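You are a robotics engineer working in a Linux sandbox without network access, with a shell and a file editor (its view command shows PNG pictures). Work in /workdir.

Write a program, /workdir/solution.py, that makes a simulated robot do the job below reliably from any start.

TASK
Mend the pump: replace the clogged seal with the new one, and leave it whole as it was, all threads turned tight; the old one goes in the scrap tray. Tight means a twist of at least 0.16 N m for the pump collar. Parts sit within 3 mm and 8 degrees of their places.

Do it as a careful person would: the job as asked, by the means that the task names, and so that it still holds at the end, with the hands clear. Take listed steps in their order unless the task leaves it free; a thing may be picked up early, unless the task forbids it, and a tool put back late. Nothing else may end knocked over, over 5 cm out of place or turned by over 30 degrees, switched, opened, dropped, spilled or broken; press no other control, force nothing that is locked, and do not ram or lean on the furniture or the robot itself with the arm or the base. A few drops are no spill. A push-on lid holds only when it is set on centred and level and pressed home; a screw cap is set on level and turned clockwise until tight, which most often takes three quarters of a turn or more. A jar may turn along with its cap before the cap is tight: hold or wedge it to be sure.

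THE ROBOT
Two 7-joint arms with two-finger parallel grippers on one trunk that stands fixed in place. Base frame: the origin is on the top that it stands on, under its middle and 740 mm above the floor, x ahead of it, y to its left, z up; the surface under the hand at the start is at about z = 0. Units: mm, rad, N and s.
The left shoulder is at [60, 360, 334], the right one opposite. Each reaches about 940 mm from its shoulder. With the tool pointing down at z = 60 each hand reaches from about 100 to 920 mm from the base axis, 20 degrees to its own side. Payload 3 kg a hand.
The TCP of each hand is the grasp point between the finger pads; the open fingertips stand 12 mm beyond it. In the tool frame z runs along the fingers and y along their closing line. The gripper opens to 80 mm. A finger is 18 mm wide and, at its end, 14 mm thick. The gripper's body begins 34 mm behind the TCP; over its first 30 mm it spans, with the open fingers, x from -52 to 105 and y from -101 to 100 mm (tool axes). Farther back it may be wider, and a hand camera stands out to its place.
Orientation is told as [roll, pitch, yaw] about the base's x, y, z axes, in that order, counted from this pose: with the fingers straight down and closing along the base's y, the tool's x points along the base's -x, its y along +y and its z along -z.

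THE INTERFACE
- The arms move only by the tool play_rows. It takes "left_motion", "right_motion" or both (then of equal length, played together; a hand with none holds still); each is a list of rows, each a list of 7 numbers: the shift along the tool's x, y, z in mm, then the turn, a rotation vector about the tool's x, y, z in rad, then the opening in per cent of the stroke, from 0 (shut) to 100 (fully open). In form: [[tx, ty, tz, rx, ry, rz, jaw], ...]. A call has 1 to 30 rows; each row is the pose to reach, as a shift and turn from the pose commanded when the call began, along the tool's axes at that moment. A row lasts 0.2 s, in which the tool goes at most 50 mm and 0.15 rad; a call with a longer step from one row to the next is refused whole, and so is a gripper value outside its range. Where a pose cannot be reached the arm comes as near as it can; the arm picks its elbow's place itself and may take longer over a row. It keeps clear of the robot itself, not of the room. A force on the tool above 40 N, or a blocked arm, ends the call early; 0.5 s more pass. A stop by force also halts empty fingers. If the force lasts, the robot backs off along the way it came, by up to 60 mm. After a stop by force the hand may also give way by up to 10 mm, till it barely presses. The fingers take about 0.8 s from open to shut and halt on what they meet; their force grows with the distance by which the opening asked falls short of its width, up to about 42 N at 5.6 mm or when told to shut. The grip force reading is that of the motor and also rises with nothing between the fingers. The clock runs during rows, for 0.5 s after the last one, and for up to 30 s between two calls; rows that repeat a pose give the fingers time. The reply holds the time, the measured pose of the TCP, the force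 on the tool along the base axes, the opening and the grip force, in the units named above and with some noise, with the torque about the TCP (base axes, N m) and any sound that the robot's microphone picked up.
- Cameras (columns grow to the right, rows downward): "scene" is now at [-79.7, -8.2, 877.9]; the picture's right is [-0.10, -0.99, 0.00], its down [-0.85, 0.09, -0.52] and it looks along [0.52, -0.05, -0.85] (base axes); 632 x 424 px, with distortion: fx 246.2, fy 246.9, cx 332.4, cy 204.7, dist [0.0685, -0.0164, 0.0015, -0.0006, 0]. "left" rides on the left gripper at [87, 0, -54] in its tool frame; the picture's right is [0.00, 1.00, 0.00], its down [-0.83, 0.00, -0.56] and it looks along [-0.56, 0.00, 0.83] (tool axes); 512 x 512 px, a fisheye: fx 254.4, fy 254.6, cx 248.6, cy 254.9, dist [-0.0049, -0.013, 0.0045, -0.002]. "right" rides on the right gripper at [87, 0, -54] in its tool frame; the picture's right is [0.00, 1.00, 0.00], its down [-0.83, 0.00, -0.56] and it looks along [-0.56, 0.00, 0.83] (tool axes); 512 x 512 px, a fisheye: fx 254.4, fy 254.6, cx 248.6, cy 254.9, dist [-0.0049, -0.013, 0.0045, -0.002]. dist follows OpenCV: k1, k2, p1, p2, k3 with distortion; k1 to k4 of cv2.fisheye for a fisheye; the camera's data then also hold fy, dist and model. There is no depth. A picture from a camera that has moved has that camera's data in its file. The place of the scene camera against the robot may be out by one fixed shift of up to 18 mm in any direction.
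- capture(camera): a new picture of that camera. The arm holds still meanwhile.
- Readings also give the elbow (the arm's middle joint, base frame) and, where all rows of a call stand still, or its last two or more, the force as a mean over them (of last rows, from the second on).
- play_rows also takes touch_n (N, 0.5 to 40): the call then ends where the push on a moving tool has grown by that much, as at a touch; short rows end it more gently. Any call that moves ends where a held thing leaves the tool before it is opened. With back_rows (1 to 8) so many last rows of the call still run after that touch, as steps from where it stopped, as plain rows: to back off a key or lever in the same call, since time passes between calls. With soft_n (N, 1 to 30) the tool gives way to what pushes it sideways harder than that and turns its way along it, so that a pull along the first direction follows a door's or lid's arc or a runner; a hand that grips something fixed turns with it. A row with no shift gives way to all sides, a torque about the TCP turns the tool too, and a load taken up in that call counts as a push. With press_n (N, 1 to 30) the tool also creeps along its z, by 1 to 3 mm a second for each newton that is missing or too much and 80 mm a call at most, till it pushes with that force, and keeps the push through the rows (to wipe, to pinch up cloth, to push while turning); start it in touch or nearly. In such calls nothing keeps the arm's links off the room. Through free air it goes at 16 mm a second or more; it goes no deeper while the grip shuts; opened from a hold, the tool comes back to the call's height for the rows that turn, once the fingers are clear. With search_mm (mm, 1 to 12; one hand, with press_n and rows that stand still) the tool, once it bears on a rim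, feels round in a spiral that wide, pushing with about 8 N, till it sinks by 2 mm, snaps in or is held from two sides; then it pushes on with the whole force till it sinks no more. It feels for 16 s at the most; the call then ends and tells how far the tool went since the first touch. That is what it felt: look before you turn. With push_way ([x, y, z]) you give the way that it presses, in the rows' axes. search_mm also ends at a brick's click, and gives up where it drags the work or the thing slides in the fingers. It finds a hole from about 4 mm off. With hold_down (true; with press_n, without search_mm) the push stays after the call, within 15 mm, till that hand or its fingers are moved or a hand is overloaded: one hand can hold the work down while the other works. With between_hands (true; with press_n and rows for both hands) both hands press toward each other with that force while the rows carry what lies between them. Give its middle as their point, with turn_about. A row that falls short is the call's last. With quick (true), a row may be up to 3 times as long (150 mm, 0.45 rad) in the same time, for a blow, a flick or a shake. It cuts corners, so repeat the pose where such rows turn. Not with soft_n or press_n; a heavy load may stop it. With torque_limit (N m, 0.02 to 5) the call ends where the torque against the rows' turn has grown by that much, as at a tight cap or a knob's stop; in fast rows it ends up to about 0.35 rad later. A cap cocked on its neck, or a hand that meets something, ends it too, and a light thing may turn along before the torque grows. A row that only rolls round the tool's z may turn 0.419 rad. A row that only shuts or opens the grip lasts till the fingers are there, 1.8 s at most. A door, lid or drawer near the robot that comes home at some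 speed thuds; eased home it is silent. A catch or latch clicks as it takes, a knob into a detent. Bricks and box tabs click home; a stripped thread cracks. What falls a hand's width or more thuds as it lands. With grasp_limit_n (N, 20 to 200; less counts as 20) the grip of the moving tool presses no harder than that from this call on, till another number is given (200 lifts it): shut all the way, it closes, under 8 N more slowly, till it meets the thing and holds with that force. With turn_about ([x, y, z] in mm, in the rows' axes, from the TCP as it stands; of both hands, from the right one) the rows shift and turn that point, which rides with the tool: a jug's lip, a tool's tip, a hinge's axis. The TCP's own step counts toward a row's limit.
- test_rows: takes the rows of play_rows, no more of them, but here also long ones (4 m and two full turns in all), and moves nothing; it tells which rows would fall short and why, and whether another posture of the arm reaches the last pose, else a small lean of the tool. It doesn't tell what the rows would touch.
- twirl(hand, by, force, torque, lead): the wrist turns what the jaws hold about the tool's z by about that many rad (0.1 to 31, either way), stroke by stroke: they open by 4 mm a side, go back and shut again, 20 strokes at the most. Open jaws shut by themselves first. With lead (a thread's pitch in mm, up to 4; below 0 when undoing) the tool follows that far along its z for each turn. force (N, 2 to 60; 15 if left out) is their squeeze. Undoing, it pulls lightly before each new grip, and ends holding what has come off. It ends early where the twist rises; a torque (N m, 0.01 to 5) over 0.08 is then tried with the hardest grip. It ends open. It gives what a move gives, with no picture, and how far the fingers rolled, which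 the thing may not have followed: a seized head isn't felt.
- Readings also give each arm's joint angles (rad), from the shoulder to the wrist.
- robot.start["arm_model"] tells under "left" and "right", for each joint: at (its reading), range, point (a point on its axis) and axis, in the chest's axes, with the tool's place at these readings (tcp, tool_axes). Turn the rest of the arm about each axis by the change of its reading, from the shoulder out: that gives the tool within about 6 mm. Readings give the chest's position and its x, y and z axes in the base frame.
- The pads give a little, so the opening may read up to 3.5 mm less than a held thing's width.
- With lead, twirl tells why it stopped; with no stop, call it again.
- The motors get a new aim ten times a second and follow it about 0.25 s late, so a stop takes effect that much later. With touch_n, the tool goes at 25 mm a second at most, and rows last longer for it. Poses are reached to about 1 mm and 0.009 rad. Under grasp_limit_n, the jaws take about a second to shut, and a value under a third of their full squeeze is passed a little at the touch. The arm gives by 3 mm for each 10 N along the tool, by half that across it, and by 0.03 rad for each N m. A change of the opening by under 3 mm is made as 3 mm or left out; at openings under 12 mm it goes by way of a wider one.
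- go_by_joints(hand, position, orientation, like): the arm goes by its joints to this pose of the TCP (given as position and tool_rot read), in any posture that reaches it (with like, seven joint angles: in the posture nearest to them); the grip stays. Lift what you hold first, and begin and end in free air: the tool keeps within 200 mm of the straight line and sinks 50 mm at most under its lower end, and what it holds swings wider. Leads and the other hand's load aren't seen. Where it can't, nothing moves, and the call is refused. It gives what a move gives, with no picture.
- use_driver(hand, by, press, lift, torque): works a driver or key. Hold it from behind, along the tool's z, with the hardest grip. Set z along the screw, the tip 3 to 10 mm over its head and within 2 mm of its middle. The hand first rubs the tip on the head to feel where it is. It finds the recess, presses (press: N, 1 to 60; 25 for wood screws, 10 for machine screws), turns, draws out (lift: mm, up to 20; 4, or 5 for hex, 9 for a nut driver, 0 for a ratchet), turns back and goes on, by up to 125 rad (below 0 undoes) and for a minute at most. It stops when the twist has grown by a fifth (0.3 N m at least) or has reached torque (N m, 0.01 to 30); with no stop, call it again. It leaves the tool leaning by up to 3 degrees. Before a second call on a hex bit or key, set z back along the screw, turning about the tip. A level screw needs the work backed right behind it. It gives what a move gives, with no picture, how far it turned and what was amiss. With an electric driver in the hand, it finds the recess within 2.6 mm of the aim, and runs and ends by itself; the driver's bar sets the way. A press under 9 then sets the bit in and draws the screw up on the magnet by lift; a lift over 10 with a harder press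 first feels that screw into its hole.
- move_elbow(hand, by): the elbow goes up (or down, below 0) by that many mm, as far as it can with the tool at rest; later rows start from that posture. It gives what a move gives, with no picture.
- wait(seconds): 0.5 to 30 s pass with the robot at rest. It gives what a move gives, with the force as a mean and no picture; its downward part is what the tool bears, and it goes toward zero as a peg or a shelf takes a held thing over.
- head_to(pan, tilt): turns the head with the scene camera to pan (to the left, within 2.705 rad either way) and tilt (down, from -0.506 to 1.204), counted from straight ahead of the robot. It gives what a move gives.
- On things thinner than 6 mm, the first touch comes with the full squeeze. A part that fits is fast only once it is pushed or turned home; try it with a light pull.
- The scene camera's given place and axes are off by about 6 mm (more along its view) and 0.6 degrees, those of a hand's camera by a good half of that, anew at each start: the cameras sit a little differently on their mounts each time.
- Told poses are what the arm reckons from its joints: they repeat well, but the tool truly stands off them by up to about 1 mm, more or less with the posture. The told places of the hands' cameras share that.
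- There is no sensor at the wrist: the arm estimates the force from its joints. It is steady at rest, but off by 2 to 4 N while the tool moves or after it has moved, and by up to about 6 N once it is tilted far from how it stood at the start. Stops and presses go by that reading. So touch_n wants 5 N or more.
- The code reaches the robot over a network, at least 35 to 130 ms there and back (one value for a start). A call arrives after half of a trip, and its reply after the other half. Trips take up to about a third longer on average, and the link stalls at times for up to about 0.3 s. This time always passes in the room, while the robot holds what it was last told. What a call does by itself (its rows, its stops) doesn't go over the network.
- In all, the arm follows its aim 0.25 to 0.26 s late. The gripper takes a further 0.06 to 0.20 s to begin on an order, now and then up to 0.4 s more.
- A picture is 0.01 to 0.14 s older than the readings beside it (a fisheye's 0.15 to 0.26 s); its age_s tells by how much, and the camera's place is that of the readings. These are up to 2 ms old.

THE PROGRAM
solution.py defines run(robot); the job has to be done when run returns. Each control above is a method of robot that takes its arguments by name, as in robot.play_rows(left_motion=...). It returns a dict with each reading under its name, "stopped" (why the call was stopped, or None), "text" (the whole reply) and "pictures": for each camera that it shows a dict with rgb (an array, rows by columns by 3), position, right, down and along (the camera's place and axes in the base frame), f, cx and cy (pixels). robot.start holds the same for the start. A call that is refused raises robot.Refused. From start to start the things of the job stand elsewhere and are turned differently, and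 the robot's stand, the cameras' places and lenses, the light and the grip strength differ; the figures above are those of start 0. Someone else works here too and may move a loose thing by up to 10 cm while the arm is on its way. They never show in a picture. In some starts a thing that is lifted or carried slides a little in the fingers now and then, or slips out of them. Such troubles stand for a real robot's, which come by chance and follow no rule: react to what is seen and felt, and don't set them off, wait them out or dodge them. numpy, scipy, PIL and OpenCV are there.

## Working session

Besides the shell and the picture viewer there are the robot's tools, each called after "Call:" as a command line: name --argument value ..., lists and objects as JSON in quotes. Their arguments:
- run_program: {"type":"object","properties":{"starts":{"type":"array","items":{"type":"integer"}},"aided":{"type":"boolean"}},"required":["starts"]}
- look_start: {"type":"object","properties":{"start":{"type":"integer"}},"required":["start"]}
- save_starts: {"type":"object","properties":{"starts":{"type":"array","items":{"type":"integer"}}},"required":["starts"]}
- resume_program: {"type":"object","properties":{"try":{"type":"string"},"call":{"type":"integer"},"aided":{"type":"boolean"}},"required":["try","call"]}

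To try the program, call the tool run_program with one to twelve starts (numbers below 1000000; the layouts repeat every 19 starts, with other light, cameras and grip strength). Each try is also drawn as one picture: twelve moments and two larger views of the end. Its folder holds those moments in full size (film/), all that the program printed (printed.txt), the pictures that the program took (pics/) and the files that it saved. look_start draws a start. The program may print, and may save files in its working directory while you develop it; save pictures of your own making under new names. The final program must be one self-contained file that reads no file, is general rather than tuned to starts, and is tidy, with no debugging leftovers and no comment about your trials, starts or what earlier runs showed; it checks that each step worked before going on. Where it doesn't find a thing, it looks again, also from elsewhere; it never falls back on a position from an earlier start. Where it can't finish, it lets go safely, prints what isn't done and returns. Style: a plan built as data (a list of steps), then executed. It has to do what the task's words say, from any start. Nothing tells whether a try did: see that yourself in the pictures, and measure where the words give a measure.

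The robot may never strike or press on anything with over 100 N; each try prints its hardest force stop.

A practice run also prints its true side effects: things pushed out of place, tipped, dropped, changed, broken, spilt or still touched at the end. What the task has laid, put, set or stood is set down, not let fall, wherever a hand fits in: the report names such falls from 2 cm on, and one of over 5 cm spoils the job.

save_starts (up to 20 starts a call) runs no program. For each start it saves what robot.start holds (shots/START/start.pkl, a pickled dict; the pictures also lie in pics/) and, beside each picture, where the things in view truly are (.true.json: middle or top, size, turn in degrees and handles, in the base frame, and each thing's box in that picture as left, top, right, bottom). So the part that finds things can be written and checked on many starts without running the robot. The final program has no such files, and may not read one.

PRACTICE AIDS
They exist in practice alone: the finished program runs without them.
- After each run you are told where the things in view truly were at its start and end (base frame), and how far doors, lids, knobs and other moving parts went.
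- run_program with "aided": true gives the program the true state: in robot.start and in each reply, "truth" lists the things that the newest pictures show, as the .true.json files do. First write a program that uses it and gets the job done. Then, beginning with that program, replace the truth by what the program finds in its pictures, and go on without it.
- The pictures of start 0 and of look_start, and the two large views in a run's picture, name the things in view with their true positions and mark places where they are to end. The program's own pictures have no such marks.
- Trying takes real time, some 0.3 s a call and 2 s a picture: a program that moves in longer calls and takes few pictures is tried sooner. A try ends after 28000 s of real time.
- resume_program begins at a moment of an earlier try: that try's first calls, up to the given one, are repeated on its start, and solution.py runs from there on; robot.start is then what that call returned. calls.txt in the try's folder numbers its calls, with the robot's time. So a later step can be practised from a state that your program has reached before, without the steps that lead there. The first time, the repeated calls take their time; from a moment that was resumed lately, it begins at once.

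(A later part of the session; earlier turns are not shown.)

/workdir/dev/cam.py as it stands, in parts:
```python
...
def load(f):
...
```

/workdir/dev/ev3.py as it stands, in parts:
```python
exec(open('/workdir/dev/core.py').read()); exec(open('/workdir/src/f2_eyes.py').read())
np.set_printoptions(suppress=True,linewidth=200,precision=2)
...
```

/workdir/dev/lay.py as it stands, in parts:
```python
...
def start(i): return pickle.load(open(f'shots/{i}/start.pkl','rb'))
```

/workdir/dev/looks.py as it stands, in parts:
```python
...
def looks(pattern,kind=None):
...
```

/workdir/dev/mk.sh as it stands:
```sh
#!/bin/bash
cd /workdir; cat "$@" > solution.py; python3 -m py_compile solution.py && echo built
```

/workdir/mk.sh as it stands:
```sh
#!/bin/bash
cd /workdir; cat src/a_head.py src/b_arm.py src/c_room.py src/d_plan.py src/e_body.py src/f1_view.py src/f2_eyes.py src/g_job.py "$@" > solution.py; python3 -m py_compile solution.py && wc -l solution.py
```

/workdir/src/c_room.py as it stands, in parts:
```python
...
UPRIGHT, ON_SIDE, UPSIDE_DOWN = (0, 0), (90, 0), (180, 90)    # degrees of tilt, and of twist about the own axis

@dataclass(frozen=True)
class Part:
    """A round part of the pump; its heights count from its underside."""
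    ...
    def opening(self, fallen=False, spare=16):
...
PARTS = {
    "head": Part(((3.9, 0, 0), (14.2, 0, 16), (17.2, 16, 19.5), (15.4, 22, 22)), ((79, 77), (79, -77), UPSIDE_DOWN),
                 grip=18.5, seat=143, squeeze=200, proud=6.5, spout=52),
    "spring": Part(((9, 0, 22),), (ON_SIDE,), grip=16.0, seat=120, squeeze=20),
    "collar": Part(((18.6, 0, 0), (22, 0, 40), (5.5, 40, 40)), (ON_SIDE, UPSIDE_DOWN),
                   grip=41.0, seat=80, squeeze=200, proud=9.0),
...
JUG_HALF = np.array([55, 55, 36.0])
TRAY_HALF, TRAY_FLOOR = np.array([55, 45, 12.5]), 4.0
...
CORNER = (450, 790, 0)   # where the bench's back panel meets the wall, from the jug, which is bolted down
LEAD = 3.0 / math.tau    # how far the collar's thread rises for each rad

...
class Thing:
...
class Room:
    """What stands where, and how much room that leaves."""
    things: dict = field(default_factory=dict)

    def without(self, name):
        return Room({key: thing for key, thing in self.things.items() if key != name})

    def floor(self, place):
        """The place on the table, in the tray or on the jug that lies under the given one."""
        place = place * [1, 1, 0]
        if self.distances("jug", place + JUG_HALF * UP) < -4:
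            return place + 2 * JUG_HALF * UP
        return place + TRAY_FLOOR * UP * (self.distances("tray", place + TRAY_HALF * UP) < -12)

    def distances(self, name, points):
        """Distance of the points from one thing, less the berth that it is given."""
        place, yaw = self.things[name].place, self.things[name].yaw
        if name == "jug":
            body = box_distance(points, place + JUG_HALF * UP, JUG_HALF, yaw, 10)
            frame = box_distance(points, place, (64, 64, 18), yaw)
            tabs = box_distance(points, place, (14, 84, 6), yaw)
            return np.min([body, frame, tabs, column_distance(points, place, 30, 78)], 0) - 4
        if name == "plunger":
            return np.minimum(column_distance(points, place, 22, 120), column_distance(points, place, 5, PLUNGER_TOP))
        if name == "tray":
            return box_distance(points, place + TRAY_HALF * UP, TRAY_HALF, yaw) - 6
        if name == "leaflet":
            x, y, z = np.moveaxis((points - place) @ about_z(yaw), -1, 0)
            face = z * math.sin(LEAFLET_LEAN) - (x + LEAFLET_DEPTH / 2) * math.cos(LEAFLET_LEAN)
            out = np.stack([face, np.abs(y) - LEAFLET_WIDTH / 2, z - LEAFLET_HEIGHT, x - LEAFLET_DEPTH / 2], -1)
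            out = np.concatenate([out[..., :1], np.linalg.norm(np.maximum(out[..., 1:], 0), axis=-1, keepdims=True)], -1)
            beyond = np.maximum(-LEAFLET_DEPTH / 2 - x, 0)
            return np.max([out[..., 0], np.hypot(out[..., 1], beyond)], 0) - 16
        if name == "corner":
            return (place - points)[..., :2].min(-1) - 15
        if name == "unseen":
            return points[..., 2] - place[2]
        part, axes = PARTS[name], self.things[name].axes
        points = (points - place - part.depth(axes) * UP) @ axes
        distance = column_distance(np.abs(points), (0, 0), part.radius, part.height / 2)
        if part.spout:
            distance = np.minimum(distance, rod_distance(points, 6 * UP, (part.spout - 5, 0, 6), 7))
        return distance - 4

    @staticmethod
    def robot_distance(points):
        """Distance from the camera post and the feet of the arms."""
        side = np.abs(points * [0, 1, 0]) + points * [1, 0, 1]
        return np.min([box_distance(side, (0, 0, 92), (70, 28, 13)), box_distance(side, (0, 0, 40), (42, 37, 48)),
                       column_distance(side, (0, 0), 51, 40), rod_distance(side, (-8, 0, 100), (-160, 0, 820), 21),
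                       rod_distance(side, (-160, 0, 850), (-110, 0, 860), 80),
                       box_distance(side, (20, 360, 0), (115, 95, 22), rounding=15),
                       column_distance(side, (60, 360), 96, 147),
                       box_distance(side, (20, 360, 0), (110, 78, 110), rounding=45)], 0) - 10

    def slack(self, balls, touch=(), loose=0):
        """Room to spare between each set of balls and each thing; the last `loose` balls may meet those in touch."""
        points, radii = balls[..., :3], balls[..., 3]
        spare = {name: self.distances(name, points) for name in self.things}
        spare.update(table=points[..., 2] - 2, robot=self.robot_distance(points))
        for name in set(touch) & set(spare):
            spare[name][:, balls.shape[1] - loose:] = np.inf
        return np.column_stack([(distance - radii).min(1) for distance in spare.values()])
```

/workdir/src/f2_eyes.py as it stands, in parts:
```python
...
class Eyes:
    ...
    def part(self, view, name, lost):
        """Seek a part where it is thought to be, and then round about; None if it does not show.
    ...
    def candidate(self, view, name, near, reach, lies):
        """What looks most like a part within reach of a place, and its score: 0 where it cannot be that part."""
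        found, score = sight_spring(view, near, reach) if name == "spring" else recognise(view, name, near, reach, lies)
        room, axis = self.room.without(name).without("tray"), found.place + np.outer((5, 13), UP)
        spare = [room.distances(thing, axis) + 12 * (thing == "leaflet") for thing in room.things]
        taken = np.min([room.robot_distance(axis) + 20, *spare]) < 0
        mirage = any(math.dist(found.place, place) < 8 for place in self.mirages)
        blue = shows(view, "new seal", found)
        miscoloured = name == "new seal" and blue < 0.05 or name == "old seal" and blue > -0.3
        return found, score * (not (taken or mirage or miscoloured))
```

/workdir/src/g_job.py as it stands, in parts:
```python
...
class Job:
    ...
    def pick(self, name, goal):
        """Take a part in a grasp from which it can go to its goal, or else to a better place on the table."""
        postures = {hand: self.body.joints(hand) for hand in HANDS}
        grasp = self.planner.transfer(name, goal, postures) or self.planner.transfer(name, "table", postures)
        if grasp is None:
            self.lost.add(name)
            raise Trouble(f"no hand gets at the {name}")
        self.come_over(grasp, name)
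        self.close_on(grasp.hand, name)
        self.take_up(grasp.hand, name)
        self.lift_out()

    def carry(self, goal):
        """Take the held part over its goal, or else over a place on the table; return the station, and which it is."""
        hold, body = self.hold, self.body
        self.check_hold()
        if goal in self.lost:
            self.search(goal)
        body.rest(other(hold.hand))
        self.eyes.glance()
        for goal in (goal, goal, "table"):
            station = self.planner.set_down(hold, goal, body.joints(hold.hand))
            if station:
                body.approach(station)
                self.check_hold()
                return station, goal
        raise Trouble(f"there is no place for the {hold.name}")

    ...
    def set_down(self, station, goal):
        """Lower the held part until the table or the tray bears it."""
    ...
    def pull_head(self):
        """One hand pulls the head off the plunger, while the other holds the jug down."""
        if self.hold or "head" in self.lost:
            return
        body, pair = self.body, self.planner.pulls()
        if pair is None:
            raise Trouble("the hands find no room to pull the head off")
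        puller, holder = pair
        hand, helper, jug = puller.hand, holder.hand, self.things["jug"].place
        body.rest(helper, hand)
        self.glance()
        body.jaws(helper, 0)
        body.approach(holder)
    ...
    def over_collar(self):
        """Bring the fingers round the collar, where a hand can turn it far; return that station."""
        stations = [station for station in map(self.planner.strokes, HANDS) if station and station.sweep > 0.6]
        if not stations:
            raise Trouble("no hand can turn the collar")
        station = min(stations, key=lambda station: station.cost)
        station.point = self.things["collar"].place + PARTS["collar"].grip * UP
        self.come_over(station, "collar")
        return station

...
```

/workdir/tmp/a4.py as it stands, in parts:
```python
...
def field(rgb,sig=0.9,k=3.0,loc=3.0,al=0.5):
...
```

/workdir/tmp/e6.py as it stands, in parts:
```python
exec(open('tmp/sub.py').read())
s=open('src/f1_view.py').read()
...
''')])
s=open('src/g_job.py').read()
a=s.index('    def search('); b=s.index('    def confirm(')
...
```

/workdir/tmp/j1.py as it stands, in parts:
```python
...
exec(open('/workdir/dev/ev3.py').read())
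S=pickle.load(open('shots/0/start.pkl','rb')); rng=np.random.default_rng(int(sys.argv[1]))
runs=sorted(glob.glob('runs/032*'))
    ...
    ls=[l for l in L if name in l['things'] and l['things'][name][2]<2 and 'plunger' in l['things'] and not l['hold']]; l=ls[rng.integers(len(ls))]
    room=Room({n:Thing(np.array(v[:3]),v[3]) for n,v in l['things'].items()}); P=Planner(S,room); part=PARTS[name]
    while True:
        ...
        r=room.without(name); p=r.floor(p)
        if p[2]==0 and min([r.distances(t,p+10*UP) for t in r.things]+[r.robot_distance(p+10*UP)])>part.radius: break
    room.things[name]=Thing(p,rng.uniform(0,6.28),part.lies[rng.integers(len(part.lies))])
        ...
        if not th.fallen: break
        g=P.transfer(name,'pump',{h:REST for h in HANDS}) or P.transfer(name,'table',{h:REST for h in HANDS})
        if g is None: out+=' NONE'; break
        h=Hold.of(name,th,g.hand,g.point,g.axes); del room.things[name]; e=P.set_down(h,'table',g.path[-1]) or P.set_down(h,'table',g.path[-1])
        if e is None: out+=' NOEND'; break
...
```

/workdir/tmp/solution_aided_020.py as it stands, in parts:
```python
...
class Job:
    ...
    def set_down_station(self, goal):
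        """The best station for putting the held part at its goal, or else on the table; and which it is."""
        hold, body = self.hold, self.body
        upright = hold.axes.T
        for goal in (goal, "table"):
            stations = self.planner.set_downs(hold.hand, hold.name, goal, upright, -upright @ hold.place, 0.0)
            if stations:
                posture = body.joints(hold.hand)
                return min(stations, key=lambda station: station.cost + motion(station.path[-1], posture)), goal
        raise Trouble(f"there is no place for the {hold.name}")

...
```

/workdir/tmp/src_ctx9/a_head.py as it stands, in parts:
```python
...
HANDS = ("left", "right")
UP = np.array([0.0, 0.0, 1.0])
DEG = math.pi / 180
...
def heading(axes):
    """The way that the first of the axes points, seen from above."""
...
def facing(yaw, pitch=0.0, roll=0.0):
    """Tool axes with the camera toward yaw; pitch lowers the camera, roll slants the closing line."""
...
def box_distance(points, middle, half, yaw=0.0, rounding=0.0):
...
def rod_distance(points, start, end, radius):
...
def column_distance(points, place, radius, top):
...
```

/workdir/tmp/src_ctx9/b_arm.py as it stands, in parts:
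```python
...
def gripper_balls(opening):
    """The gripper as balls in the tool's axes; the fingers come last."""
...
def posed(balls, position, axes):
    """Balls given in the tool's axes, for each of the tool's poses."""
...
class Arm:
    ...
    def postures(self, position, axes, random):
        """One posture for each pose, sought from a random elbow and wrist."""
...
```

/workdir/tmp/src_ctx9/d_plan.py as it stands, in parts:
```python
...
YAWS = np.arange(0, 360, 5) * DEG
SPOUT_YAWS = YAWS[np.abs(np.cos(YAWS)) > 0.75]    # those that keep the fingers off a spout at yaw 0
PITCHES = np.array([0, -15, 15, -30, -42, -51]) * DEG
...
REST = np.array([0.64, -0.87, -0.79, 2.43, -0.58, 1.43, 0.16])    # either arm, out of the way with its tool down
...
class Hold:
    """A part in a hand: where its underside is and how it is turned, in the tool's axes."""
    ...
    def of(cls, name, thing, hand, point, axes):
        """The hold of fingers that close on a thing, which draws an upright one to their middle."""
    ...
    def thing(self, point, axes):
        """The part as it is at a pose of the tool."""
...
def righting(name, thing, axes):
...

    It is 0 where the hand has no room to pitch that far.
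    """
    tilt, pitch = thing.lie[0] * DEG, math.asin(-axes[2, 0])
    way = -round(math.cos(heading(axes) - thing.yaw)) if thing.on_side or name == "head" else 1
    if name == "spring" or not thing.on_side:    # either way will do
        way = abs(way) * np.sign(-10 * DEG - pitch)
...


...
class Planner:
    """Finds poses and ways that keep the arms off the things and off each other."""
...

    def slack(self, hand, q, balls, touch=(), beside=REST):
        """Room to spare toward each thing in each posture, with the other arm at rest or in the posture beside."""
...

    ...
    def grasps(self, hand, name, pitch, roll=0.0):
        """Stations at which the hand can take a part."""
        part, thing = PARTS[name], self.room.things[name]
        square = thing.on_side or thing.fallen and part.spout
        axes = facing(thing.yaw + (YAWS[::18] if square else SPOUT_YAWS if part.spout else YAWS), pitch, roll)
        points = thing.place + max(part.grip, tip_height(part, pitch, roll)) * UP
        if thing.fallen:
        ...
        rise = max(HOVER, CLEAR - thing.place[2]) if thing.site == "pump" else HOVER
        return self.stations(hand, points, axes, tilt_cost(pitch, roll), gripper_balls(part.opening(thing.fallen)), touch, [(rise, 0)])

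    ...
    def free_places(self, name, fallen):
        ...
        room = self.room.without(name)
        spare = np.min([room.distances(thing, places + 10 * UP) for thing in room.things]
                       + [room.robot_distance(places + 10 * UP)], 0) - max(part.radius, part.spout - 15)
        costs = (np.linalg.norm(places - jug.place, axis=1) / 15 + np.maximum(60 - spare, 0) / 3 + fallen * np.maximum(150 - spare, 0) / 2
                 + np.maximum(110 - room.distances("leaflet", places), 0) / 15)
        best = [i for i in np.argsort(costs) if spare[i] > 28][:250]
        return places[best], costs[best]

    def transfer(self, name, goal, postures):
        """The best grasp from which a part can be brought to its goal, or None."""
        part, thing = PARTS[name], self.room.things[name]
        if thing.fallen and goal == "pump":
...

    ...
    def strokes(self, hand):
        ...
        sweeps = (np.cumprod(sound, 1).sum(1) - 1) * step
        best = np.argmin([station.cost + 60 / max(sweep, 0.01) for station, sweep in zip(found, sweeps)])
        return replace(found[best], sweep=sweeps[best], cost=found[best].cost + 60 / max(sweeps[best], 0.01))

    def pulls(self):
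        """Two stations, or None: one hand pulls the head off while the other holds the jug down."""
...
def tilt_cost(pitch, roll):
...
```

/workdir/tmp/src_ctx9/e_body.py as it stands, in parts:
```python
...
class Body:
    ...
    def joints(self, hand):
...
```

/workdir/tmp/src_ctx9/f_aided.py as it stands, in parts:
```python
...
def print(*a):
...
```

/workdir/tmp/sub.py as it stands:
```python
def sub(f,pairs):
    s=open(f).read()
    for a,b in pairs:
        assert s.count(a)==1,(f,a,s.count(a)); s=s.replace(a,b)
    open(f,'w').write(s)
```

```bash
cd /workdir; export OMP_NUM_THREADS=1; cat > tmp/k1.py <<'E'
exec(open('/workdir/dev/ev3.py').read())
S=pickle.load(open('shots/4/start.pkl','rb'))
L=json.load(open('runs/035_start346/looks.json'))
l=L[29]
print(l['now']['time_s'],{n:np.round(v[:3]).tolist() for n,v in l['things'].items()})
for drop in ([],['spring'],['head']):
  for k in range(3):
    room=Room({n:Thing(np.array(v[:3]),v[3],tuple(v[4])) for n,v in l['things'].items() if n not in drop+['panel']})
    P=Planner(S,room); P.random=np.random.default_rng(k)
    t=time.time()
    post={h:np.array(l['now'][h+'_joint angles']) for h in HANDS}
    g=P.transfer('new seal','pump',post); g2=P.transfer('new seal','table',post)
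    print(drop,g and (g.hand,g.point,g.cost),g2 and (g2.hand,g2.point,g2.cost),'%.1f'%(time.time()-t),[[len(P.grasps(h,'new seal',p)) for p in PITCHES] for h in HANDS])
E
python3 tmp/k1.py; grep -A12 "old seal in\|scrap tray: done" runs/032_start*/log.txt | grep "station" | head -0; for d in runs/03[23]*; do s=${d##*start}; if [ $((s%19)) = 4 ]; then echo $d; grep -A8 "scrap tray: done" $d/log.txt | cut -c1-150; fi; done
```

```text
475.8 {'panel': [520.0, 150.0, 0.0], 'leaflet': [277.0, 238.0, 0.0], 'jug': [70.0, 149.0, 0.0], 'tray': [103.0, -169.0, 0.0], 'new seal': [120.0, 24.0, 0.0], 'plunger': [70.0, 149.0, 0.0], 'head': [255.0, -120.0, 0.0], 'spring': [106.0, 275.0, 0.0], 'collar': [375.0, -90.0, 0.0], 'old seal': [102.0, -170.0, 4.0]}
[] None None 0.2 [[0, 0, 0, 0, 0, 0], [0, 0, 0, 0, 0, 0]]
[] None None 0.2 [[0, 0, 0, 0, 0, 0], [0, 0, 0, 0, 0, 0]]
[] None None 0.2 [[0, 0, 0, 0, 0, 0], [0, 0, 0, 0, 0, 0]]
['spring'] None None 0.2 [[0, 0, 0, 0, 0, 0], [0, 0, 0, 0, 0, 0]]
['spring'] None None 0.2 [[0, 0, 0, 0, 0, 0], [0, 0, 0, 0, 0, 0]]
['spring'] None None 0.2 [[0, 0, 0, 0, 0, 0], [0, 0, 0, 0, 0, 0]]
['head'] None None 0.1 [[0, 0, 0, 0, 0, 0], [0, 0, 0, 0, 0, 0]]
['head'] None None 0.1 [[0, 0, 0, 0, 0, 0], [0, 0, 0, 0, 0, 0]]
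['head'] None None 0.1 [[0, 0, 0, 0, 0, 0], [0, 0, 0, 0, 0, 0]]
runs/033_start327
```

```bash
cd /workdir; for d in runs/0[23]*; do s=${d##*start}; if [ $((s%19)) = 4 ]; then echo $d; grep -A6 "scrap tray: done" $d/log.txt | cut -c1-150; fi; done; diff tmp/src_ctx7/c_room.py src/c_room.py | head -120
```

```text
runs/020_start4
runs/022_start4
runs/027_start213
 332 put the clogged seal in the scrap tray: done
 334    glance leaflet 0.70 new seal 0.97 tray 0.10
 335   station right [119.3  24.4  20. ] [-20.  15.   0.]
 343    see #23 right new seal True [119.8  23.8   0. ] shift [ 0.5 -0.6  0. ] err [ 0.8 -0.2  0. ]  [0.75] 
 348    lower right to 20.0: +0.6 [-2.3, -0.1, 0.2]
 349    width 25.0
 352    glance leaflet 0.59 tray 0.57
runs/028_start232
 346 put the clogged seal in the scrap tray: done
 348    glance leaflet 0.69 new seal 0.95 tray 0.00
 349   station right [119.3  24.1  20. ] [-20.  15.   0.]
 360    see #23 right new seal True [119.7  24.    0. ] shift [ 0.4 -0.1  0. ] err [0.7 0.  0. ]  [0.74] 
 365    lower right to 20.0: +0.2 [-0.4, -0.4, 1.5]
 366    width 25.0
 369    glance leaflet 0.67 tray 0.87
runs/030_start308
runs/033_start327
runs/035_start346
 465 put the clogged seal in the scrap tray: done
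 465 fit the new seal: no hand gets at the new seal
 476    changes [ 230.3 -142.4    0. ] [ 345.9 -115.1    0. ] [ 93.6 261.5   0. ] true [119.  24.   0.] 0
 477    glance leaflet 0.39 new seal 0.90 tray 0.88
 477   station left [ 230.3 -142.4  120. ] [165.   0.   0.]
 489    see #32 left new seal True [ 346.7 -166.7    0. ] shift [116.5 -24.2   0. ] err [ 227.7 -190.7    0. ] LIE (50, 0) yaw -13  [0.0, 0.46, 0.28, 
 500   station right [ 346.7 -166.7  120. ] [165.   0.   0.]
2a3,5
> UPRIGHT, ON_SIDE, UPSIDE_DOWN = (0, 0), (90, 0), (180, 90)    # degrees of tilt, and of twist about the own axis
> 
> 
6c9,10
<     rings: tuple         # (radius, from, to) of each cylinder that it is made of, and of circles on its top
---
>     rings: tuple         # (radius, from, to) of each cylinder that it is made of, and of circles on its ends
>     lies: tuple          # the ways in which it can rest when it is not upright
22,25d25
<     def opening(self):
<         return 2 * self.radius + 16
< 
<     @property
30,33c30,51
<     def stance(self, thing):
<         """Where the middle of its underside is, and its axes."""
<         axes = about_z(thing.yaw) @ turned([0, thing.lying * math.pi / 2, 0])
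<         return thing.place + thing.lying * (self.radius * UP - self.height / 2 * axes[..., 2]), axes
---
>     def widths(self, fallen=False):
>         """How wide it may be between the fingers; once it has fallen, it may also be taken by its ends or along its spout."""
>         return [2 * self.radius] + [self.height, self.radius + max(self.spout, self.radius)] * fallen
> 
>     def opening(self, fallen=False, spare=16):
>         return min(max(self.widths(fallen)) + spare, 80)
> 
>     def balls(self, foot, axes):
>         """The part as balls, with the middle of its underside at foot."""
>         balls = [(0, 0, self.height / 2, math.hypot(self.radius, self.height / 2))]
>         if self.spout:
>             balls += [(self.spout - back, 0, self.grip, 9) for back in (20, 6)]
>         return posed(np.array(balls, float), foot[None], axes[None])[0]
> 
>     def depth(self, axes):
>         """How far it reaches down from its middle when it is turned to these axes."""
>         across, up = np.hypot(axes[..., 0, 2:], axes[..., 1, 2:]), axes[..., 2, 2:]
>         return np.max([radius * across + (self.height / 2 - end) * up for radius, *ends in self.rings for end in ends], 0)
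> 
>     def foot(self, place, axes):
>         """Where the middle of its underside is when it rests on a place, turned to these axes."""
>         return place + self.depth(axes) * UP - self.height / 2 * axes[..., 2]
36c54,55
< SEAL = Part(((8.5, 0, 6), (13, 6, 16), (5.3, 16, 16)), grip=20.0, seat=101, squeeze=20)
---
> SEAL = Part(((5.3, 0, 0), (8.5, 0, 6), (13, 6, 16), (5.3, 16, 16)), ((50, 0), ON_SIDE, UPSIDE_DOWN),
>             grip=20.0, seat=101, squeeze=20)
38,41c57,61
<     "head": Part(((14.2, 0, 16), (17.2, 16, 19.5), (15.4, 22, 22)), grip=18.5, seat=143, squeeze=200,
<                  proud=6.5, spout=52),
<     "spring": Part(((9, 0, 22),), grip=16.0, seat=120, squeeze=20),
<     "collar": Part(((22, 0, 40), (5.5, 40, 40)), grip=41.0, seat=80, squeeze=200, proud=9.0),
---
>     "head": Part(((3.9, 0, 0), (14.2, 0, 16), (17.2, 16, 19.5), (15.4, 22, 22)), ((79, 77), (79, -77), UPSIDE_DOWN),
>                  grip=18.5, seat=143, squeeze=200, proud=6.5, spout=52),
>     "spring": Part(((9, 0, 22),), (ON_SIDE,), grip=16.0, seat=120, squeeze=20),
>     "collar": Part(((18.6, 0, 0), (22, 0, 40), (5.5, 40, 40)), (ON_SIDE, UPSIDE_DOWN),
>                    grip=41.0, seat=80, squeeze=200, proud=9.0),
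52c72
< PANEL_BEHIND = 450.0     # the bench's back panel stands this far beyond the jug, which is bolted down
---
> CORNER = (450, 790, 0)   # where the bench's back panel meets the wall, from the jug, which is bolted down
60c80,92
<     lying: bool = False  # fallen on its side, with its top toward the yaw
---
>     lie: tuple = UPRIGHT  # a part that has fallen tilts toward its yaw
> 
>     @property
>     def axes(self):
>         return about_z(self.yaw) @ Rotation.from_euler("YZ", self.lie, degrees=True).as_matrix()
> 
>     @property
>     def fallen(self):
>         return self.lie != UPRIGHT
> 
>     @property
>     def on_side(self):
>         return self.lie not in (UPRIGHT, UPSIDE_DOWN)
65c97
<         return "pump" if self.place[2] > 50 else "tray" if self.place[2] > 2 else "table"
---
>         return ("table", "tray", "jug", "pump")[np.searchsorted((2, 50, 76), self.place[2])]
77c109
<         """The place on the table, or in the tray, that lies under the given one."""
---
>         """The place on the table, in the tray or on the jug that lies under the given one."""
78a111,112
>         if self.distances("jug", place + JUG_HALF * UP) < -4:
>             return place + 2 * JUG_HALF * UP
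100,101c134,135
<         if name == "panel":
<             return place[0] - points[..., 0] - 15
---
>         if name == "corner":
>             return (place - points)[..., :2].min(-1) - 15
104,106c138,140
<         part = PARTS[name]
<         top = place + part.height * UP
<         distance = column_distance(points, place, part.radius, top[2])
---
>         part, axes = PARTS[name], self.things[name].axes
>         points = (points - place - part.depth(axes) * UP) @ axes
>         distance = column_distance(np.abs(points), (0, 0), part.radius, part.height / 2)
108,109c142
<             tip = top + about_z(yaw) @ [part.spout - 5, 0, -5]
<             distance = np.minimum(distance, rod_distance(points, top - 5 * UP, tip, 7))
---
>             distance = np.minimum(distance, rod_distance(points, 6 * UP, (part.spout - 5, 0, 6), 7))grep: runs/020_start4/log.txt: No such file or directory
grep: runs/022_start4/log.txt: No such file or directory
```

```bash
cd /workdir; export OMP_NUM_THREADS=1; cat > tmp/k2.py <<'E'
exec(open('/workdir/dev/ev3.py').read())
S=pickle.load(open('shots/4/start.pkl','rb'))
L=json.load(open('runs/035_start346/looks.json'))
l=L[29]
room=Room({n:Thing(np.array(v[:3]),v[3],tuple(v[4])) for n,v in l['things'].items() if n not in ['panel']})
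P=Planner(S,room)
print(list(room.things))
for pitch in (0,15,-15,30):
  for yaw in (-30,-25,-20,-15,-10,150,160,170):
    ax=facing(yaw*DEG,pitch*DEG)[None]; pt=room.things['new seal'].place[None]+20*UP
    b=gripper_balls(42)
    s=room.slack(posed(b,pt,ax),('new seal','table'),6)[0]
    if s.min()>-4: print(pitch,yaw,s.round(0))
    if s.min()>0:
        q,ok=P.arms['right'].postures(np.repeat(pt,50,0),np.repeat(ax,50,0),P.random)
        if ok.any(): sl=P.slack('right',q[ok],b,('new seal','table')); print('   ',ok.sum(),sl[sl.min(1).argmax()].round(0))
E
python3 tmp/k2.py; diff <(sed -n '/def stations/,/def strain/p' tmp/src_ctx7/d_plan.py) <(sed -n '/def stations/,/def strain/p' src/d_plan.py);  sed -n '/def grasps/,/def free_places/p' tmp/src_ctx7/d_plan.py | head -20
```

```text
['leaflet', 'jug', 'tray', 'new seal', 'plunger', 'head', 'spring', 'collar', 'old seal']
15 -20 [ -0.   4.  42.  30.  53.  77. 156. 124.  83.  35.   2.]
15 -15 [ -4.  -2.  41.  30.  46.  85. 153. 126.  84.  35.   2.]
8c8,9
<         chosen = np.flatnonzero(self.room.slack(posed(balls, points, axes), touch, len(balls) - len(GRIPPER)).min(1) > 0)
---
>         chosen = self.random.permutation(len(axes))[:3 * tries]
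>         chosen = chosen[self.room.slack(posed(balls, points[chosen], axes[chosen]), touch, len(balls) - len(GRIPPER)).min(1) > 0]
11c12
<         chosen = np.resize(self.random.permutation(chosen), tries)
---
>         chosen = np.resize(chosen, tries)
    def grasps(self, hand, name, pitch, roll=0.0):
        """Stations at which the hand can take a part; one that lies is taken across, near the end toward the wrist."""
        part, thing = PARTS[name], self.room.things[name]
        yaws = thing.yaw + (YAWS[::36] if thing.lying else SPOUT_YAWS if part.spout else YAWS)
        along = thing.lying * np.sign(pitch) * (part.grip + 1.5 - part.height / 2)
        points = thing.place + about_z(yaws) @ [along, 0, grip_height(part, pitch, roll)]
        touch = PUMP if thing.site == "pump" else (name, "table", thing.site)
        rise = max(HOVER, CLEAR - thing.place[2]) if thing.site == "pump" else HOVER
        return self.stations(hand, points, facing(yaws, pitch, roll), tilt_cost(pitch, roll),
                             gripper_balls(part.opening), touch, [(rise, 0)])

    def set_down(self, hold, goal, posture, limit=np.inf):
        """The cheapest station for putting a held part at its goal that can be reached from the posture, or None."""
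        name, part, jug = hold.name, PARTS[hold.name], self.room.things["jug"]
        places, touch, rise, costs = jug.place[None] + part.seat * UP, PUMP + ("jug",), CLEAR - part.seat, np.zeros(1)
        if goal == "tray":
            places, touch, rise = self.room.things["tray"].place[None] + TRAY_FLOOR * UP, ("tray", "table"), HOVER
        elif goal == "table":
            (places, costs), touch, rise = self.free_places(name), ("table",), HOVER
        yaws = [self.room.things["plunger"].yaw] if goal == "pump" and part.spout else YAWS[::1 + (goal == "table")]
```

```bash
cd /workdir; export OMP_NUM_THREADS=1; python3 - <<'E'
exec(open('tmp/sub.py').read())
sub('src/c_room.py',[
('''    things: dict = field(default_factory=dict)

    def without(self, name):
        return Room({key: thing for key, thing in self.things.items() if key != name})
''','''    things: dict = field(default_factory=dict)
    caution: float = 1.0    # the share of their berths that the things are given

    def without(self, name):
        return Room({key: thing for key, thing in self.things.items() if key != name}, self.caution)
'''),
('''        if self.distances("jug", place + JUG_HALF * UP) < -4:
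            return place + 2 * JUG_HALF * UP
        return place + TRAY_FLOOR * UP * (self.distances("tray", place + TRAY_HALF * UP) < -12)

    def distances(self, name, points):
        """Distance of the points from one thing, less the berth that it is given."""
        place, yaw''','''        if self.distances("jug", place + JUG_HALF * UP) < 0:
            return place + 2 * JUG_HALF * UP
        return place + TRAY_FLOOR * UP * (self.distances("tray", place + TRAY_HALF * UP) < -6)

    def spare(self, points):
        """Distance of the points from each thing, less the berth that it is given."""
        return {name: self.distances(name, points) - self.caution * BERTHS.get(name, 4) for name in (*self.things, "robot")}

    def distances(self, name, points):
        if name == "robot":
            return robot_distance(points)
        place, yaw'''),
('30, 78)], 0) - 4','30, 78)], 0)'),
('TRAY_HALF, yaw) - 6','TRAY_HALF, yaw)'),
('beyond)], 0) - 16','beyond)], 0)'),
('.min(-1) - 15','.min(-1)'),
('''        return distance - 4

    @staticmethod
    def robot_distance(points):
        """Distance from the camera post and the feet of the arms."""
        side = np.abs(points * [0, 1, 0]) + points * [1, 0, 1]
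        return np.min([box_distance(side, (0, 0, 92), (70, 28, 13)), box_distance(side, (0, 0, 40), (42, 37, 48)),
                       column_distance(side, (0, 0), 51, 40), rod_distance(side, (-8, 0, 100), (-160, 0, 820), 21),
                       rod_distance(side, (-160, 0, 850), (-110, 0, 860), 80),
                       box_distance(side, (20, 360, 0), (115, 95, 22), rounding=15),
                       column_distance(side, (60, 360), 96, 147),
                       box_distance(side, (20, 360, 0), (110, 78, 110), rounding=45)], 0) - 10
''','''        return distance
'''),
('''        spare = {name: self.distances(name, points) for name in self.things}
        spare.update(table=points[..., 2] - 2, robot=self.robot_distance(points))
''','''        spare = dict(self.spare(points), table=points[..., 2] - 2)
'''),
('''@dataclass
class Room:''','''def robot_distance(points):
    """Distance from the camera post and the feet of the arms."""
    side = np.abs(points * [0, 1, 0]) + points * [1, 0, 1]
    return np.min([box_distance(side, (0, 0, 92), (70, 28, 13)), box_distance(side, (0, 0, 40), (42, 37, 48)),
                   column_distance(side, (0, 0), 51, 40), rod_distance(side, (-8, 0, 100), (-160, 0, 820), 21),
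                   rod_distance(side, (-160, 0, 850), (-110, 0, 860), 80),
                   box_distance(side, (20, 360, 0), (115, 95, 22), rounding=15),
                   column_distance(side, (60, 360), 96, 147),
                   box_distance(side, (20, 360, 0), (110, 78, 110), rounding=45)], 0)


@dataclass
class Room:'''),
('''LEAD = 3.0''','''BERTHS = {"leaflet": 16, "corner": 15, "robot": 10, "tray": 6, "plunger": 0}    # 4 for the other things
LEAD = 3.0'''),
])
sub('src/d_plan.py',[
('''        spare = np.min([room.distances(thing, places + 10 * UP) for thing in room.things]
                       + [room.robot_distance(places + 10 * UP)], 0) - max(part.radius, part.spout - 15)
''','''        spare = np.min(list(room.spare(places + 10 * UP).values()), 0) - max(part.radius, part.spout - 15)
'''),
('''        costs = (np.linalg.norm(places - jug.place, axis=1) / 15 + np.maximum(60 - spare, 0) / 3 + fallen * np.maximum(150 - spare, 0) / 2
                 + np.maximum(110 - room.distances("leaflet", places), 0) / 15)
''','''        costs = np.linalg.norm(places - jug.place, axis=1) / 15 + np.maximum(60 - spare, 0) / 3 + fallen * np.maximum(150 - spare, 0) / 2
        if "leaflet" in room.things:
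            costs += np.maximum(126 - room.distances("leaflet", places), 0) / 15
'''),
('''    def slack(self, hand, q, balls''','''    def boldly(self, plan):
        """What a plan finds; where that is nothing, it is tried again with narrower berths."""
        for self.room.caution in (1.0, 0.7, 0.35):
            found = plan()
            if found:
                break
        self.room.caution = 1.0
        return found

    def slack(self, hand, q, balls'''),
('''        square = thing.on_side or thing.fallen and part.spout
        axes = facing(thing.yaw + (YAWS[::18] if square else SPOUT_YAWS if part.spout else YAWS), pitch, roll)
''','''        yaws = (YAWS[::18] if thing.fallen else SPOUT_YAWS) if part.spout else YAWS[::1 + thing.on_side]
        axes, askew = facing(thing.yaw + yaws, pitch, roll), thing.on_side * np.abs(np.sin(2 * yaws))
'''),
('''axes, tilt_cost(pitch, roll), gripper_balls(part.opening(thing.fallen)), touch, [(rise, 0)])''',
 '''axes, tilt_cost(pitch, roll) + 100 * askew, gripper_balls(part.opening(thing.fallen)),
                             touch, [(rise, 0)])'''),
('''    way = -round(math.cos(heading(axes) - thing.yaw)) if thing.on_side or name == "head" else 1
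''','''    way = -math.trunc(1.01 * math.cos(heading(axes) - thing.yaw)) if thing.on_side or name == "head" else 1
'''),
('''    def transfer(self, name, goal, postures):
        """The best grasp from which a part can be brought to its goal, or None."""
''','''    def grasp(self, name, goal, postures):
        """The best grasp from which a part can go to its goal, or else to a better place on the table; or None."""
        return self.boldly(lambda: self.transfer(name, goal, postures) or self.transfer(name, "table", postures))

    def transfer(self, name, goal, postures):
        """The best grasp from which a part can be brought to its goal, or None."""
'''),
])
sub('src/f2_eyes.py',[
('''        room, axis = self.room.without(name).without("tray"), found.place + np.outer((5, 13), UP)
        spare = [room.distances(thing, axis) + 12 * (thing == "leaflet") for thing in room.things]
        taken = np.min([room.robot_distance(axis) + 20, *spare]) < 0
''','''        axis = found.place + np.outer((5, 13), UP)
        taken = (robot_distance(axis).min() < -20
                 or any(self.room.distances(thing, axis).min() < 4 for thing in self.room.things.keys() - {name, "tray"}))
'''),
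])
sub('src/g_job.py',[
('''        """Take a part in a grasp from which it can go to its goal, or else to a better place on the table."""
        postures = {hand: self.body.joints(hand) for hand in HANDS}
        grasp = self.planner.transfer(name, goal, postures) or self.planner.transfer(name, "table", postures)
''','''        grasp = self.planner.grasp(name, goal, {hand: self.body.joints(hand) for hand in HANDS})
'''),
('''        for goal in (goal, goal, "table"):
            station = self.planner.set_down(hold, goal, body.joints(hold.hand))
''','''        for goal in (goal, "table"):
            station = self.planner.boldly(partial(self.planner.set_down, hold, goal, body.joints(hold.hand)))
'''),
('self.body, self.planner.pulls()','self.body, self.planner.boldly(self.planner.pulls)'),
('''        stations = [station for station in map(self.planner.strokes, HANDS) if station and station.sweep > 0.6]
''','''        stations = self.planner.boldly(lambda: [station for station in map(self.planner.strokes, HANDS) if station])
'''),
])
sub('src/d_plan.py',[
('''        return replace(found[best], sweep=sweeps[best], cost=found[best].cost + 60 / max(sweeps[best], 0.01))
''','''        return replace(found[best], sweep=sweeps[best], cost=costs[best]) if sweeps[best] > 0.6 else None
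'''),
('''        best = np.argmin([station.cost + 60 / max(sweep, 0.01) for station, sweep in zip(found, sweeps)])
''','''        costs = [station.cost + 60 / max(sweep, 0.01) for station, sweep in zip(found, sweeps)]
        best = np.argmin(costs)
'''),
])
E
grep -n "robot_distance\|distances(" src/[a-g]*.py | grep -v f_aided
sed -i "s/not in \['panel'\]/not in ['panel']/" tmp/k1.py
python3 - <<'E'
s=open('tmp/k1.py').read()
s=s.replace("g=P.transfer('new seal','pump',post); g2=P.transfer('new seal','table',post)","g=P.grasp('new seal','pump',post); g2=None").replace("for drop in ([],['spring'],['head'])","for drop in ([],)")
open('tmp/k1.py','w').write(s)
E
python3 tmp/k1.py
```

```text
src/c_room.py:101:def robot_distance(points):
src/c_room.py:124:        if self.distances("jug", place + JUG_HALF * UP) < 0:
src/c_room.py:126:        return place + TRAY_FLOOR * UP * (self.distances("tray", place + TRAY_HALF * UP) < -6)
src/c_room.py:130:        return {name: self.distances(name, points) - self.caution * BERTHS.get(name, 4) for name in (*self.things, "robot")}
src/c_room.py:132:    def distances(self, name, points):
src/c_room.py:134:            return robot_distance(points)
src/d_plan.py:225:            costs += np.maximum(126 - room.distances("leaflet", places), 0) / 15
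src/f2_eyes.py:142:        taken = (robot_distance(axis).min() < -20
src/f2_eyes.py:143:                 or any(self.room.distances(thing, axis).min() < 4 for thing in self.room.things.keys() - {name, "tray"}))
475.8 {'panel': [520.0, 150.0, 0.0], 'leaflet': [277.0, 238.0, 0.0], 'jug': [70.0, 149.0, 0.0], 'tray': [103.0, -169.0, 0.0], 'new seal': [120.0, 24.0, 0.0], 'plunger': [70.0, 149.0, 0.0], 'head': [255.0, -120.0, 0.0], 'spring': [106.0, 275.0, 0.0], 'collar': [375.0, -90.0, 0.0], 'old seal': [102.0, -170.0, 4.0]}
[] ('right', array([120.19,  24.17,  20.  ]), np.float64(31.94389871734983)) None 1.2 [[0, 0, 0, 0, 0, 0], [0, 0, 0, 0, 0, 0]]
[] ('right', array([120.19,  24.17,  20.  ]), np.float64(31.94175227183814)) None 1.0 [[0, 0, 0, 0, 0, 0], [0, 0, 0, 0, 0, 0]]
[] ('right', array([120.19,  24.17,  20.  ]), np.float64(31.943208031061506)) None 1.1 [[0, 0, 0, 0, 0, 0], [0, 0, 0, 0, 0, 0]]
```

```bash
cd /workdir; export OMP_NUM_THREADS=1; cat >> dev/ev3.py <<'E'
def room_of(l):
    T={n:Thing(np.array(v[:3]),v[3],tuple(v[4]) if v[4:5] and isinstance(v[4],list) else UPRIGHT) for n,v in l['things'].items()}
    if 'panel' in T: T['corner']=Thing(T.pop('panel').place+[0,790,0])
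    return Room(T)
E
python3 - <<'E'
exec(open('tmp/sub.py').read())
import re
s=open('dev/ev3.py').read()
s=re.sub(r"room=Room\(\{n:Thing.*?\}\); e=Eyes","room=room_of(l); e=Eyes",s)
open('dev/ev3.py','w').write(s)
sub('tmp/j1.py',[("room=Room({n:Thing(np.array(v[:3]),v[3]) for n,v in l['things'].items()})","room=room_of(l)"),
("min([r.distances(t,p+10*UP) for t in r.things]+[r.robot_distance(p+10*UP)])>part.radius","min(r.distances(t,p+10*UP) for t in [*r.things,'robot'])>part.radius"),
("g=P.transfer(name,'pump',{h:REST for h in HANDS}) or P.transfer(name,'table',{h:REST for h in HANDS})","g=P.grasp(name,'pump',{h:REST for h in HANDS})"),
("e=P.set_down(h,'table',g.path[-1]) or P.set_down(h,'table',g.path[-1])","e=P.boldly(lambda:P.set_down(h,'table',g.path[-1]))")])
E
cat > tmp/k3.py <<'E'
# whole planner chain on noisy layouts
import sys
exec(open('/workdir/dev/ev3.py').read())
rng=np.random.default_rng(int(sys.argv[1])); MOVE=len(sys.argv)>3
S=pickle.load(open('shots/0/start.pkl','rb'))
runs=sorted(glob.glob('runs/03[0-5]*/looks.json')); by={}
for r in runs: by.setdefault(int(r.split('start')[1].split('/')[0])%19,[]).append(r)
old=Planner.boldly
def boldly(self,plan):
    def p():
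        r=plan(); self.used=self.room.caution; return r
    return old(self,p)
Planner.boldly=boldly
for rep in range(int(sys.argv[2])):
  for lay in sorted(by):
    f=by[lay][rng.integers(len(by[lay]))]; L=json.load(open(f)); l=[l for l in L if 'plunger' in l['things'] and 'jug' not in l.get('lost',[]) and l['things']['plunger'][3] is None][-1]
    room=room_of(l); T=room.things; P=Planner(S,room); P.random=rng
    T['leaflet']=Thing(T['leaflet'].place+np.r_[rng.normal(0,3,2),0],T['leaflet'].yaw+rng.normal(0,1)*DEG); T['plunger'].yaw=T['head'].yaw
    post={h:REST for h in HANDS}; out=[]; t0=time.time()
    def note(what,r):
        if not r: out.append(what+' NONE')
        elif P.used<1: out.append('%s %.2f'%(what,P.used))
        return r
    def put(h,goal,q):
        for g in (goal,'table'):
            e=note('put %s %s'%(h.name,g),P.boldly(lambda:P.set_down(h,g,q)))
            if e: T[h.name]=h.thing(e.point,e.axes); T[h.name].place[2]=round(T[h.name].place[2]); return g
    def bring(name,goal):
        if MOVE and T[name].site=='table' and rng.random()<.7:
            while True:
                a=rng.uniform(0,6.28); p=T[name].place+rng.uniform(40,100)*np.array([math.cos(a),math.sin(a),0]); r=room.without(name)
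                if min(r.distances(t,p+10*UP) for t in [*r.things,'robot'])>PARTS[name].radius+20: break
            T[name].place=p
        for k in range(3):
            g=note('take %s %s'%(name,T[name].place.round()),P.grasp(name,goal,post))
            if not g: return
            h=Hold.of(name,T.pop(name),g.hand,g.point,g.axes)
            r=put(h,goal,g.path[-1])
            if r==goal or not r: return r
            out.append('regrasp')
    pr=note('pull',P.boldly(P.pulls))
    ok=pr and put(Hold.of('head',T.pop('head'),pr[0].hand,pr[0].point,pr[0].axes),'table',pr[0].path[-1]) and bring('spring','table')
    if ok:
        st=note('strokes',P.boldly(lambda:[s for s in map(P.strokes,HANDS) if s]))
        ok=st and put(Hold.of('collar',T.pop('collar'),st[0].hand,st[0].point,st[0].axes),'table',st[0].path[-1])
    ok=ok and bring('old seal','tray') and bring('new seal','pump') and bring('collar','pump') and bring('spring','pump') and bring('head','pump')
    print(lay,f[5:17],'ok' if ok else 'FAIL',out,'%.0fs'%(time.time()-t0),flush=True)
E
(timeout 560 python3 tmp/k3.py 1 1 > tmp/k3a.txt 2>&1 & timeout 560 python3 tmp/k3.py 2 1 move > tmp/k3b.txt 2>&1; wait); cat tmp/k3a.txt tmp/k3b.txt
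```

```text
0 033_start323 ok [] 22s
1 033_start324 ok [] 24s
2 035_start344 ok [] 18s
3 030_start307 ok [] 21s
4 030_start308 ok [] 19s
5 030_start309 ok [] 20s
6 033_start329 ok [] 19s
7 032_start311 ok [] 19s
8 032_start312 ok [] 18s
9 032_start313 ok [] 32s
10 035_start352 ok [] 18s
11 032_start315 ok [] 19s
12 035_start354 ok [] 20s
13 035_start355 ok [] 15s
Traceback (most recent call last):
  File "/workdir/tmp/k3.py", line 16, in <module>
    f=by[lay][rng.integers(len(by[lay]))]; L=json.load(open(f)); l=[l for l in L if 'plunger' in l['things'] and 'jug' not in l.get('lost',[]) and l['things']['plunger'][3] is None][-1]
                                                                   ~~~~~~~~~~~~~~~~~~~~~~~~~~~~~~~~~~~~~~~~~~~~~~~~~~~~~~~~~~~~~~~~~~~~~~~~~~~~~~~~~~~~~~~~~~~~~~~~~~~~~~~~~~~~~~~~~~^^^^
IndexError: list index out of range
0 034_start342 ok [] 21s
1 033_start324 ok [] 22s
2 033_start325 ok [] 28s
3 033_start326 ok ['put spring pump NONE', 'regrasp'] 25s
4 030_start308 ok ['put new seal pump NONE', 'regrasp'] 23s
5 033_start328 ok [] 17s
6 033_start329 ok [] 20s
7 032_start216 ok [] 21s
8 032_start312 ok [] 20s
9 032_start218 ok [] 28s
10 032_start314 ok [] 19s
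11 035_start353 ok [] 18s
12 035_start354 ok [] 20s
13 032_start222 ok [] 19s
15 032_start300 ok [] 18s
16 030_start301 ok [] 17s
17 034_start340 ok [] 20s
18 033_start322 ok [] 18s
```

```bash
cd /workdir; ./mk.sh src/z_dev.py
```

```text
2000 solution.py
```

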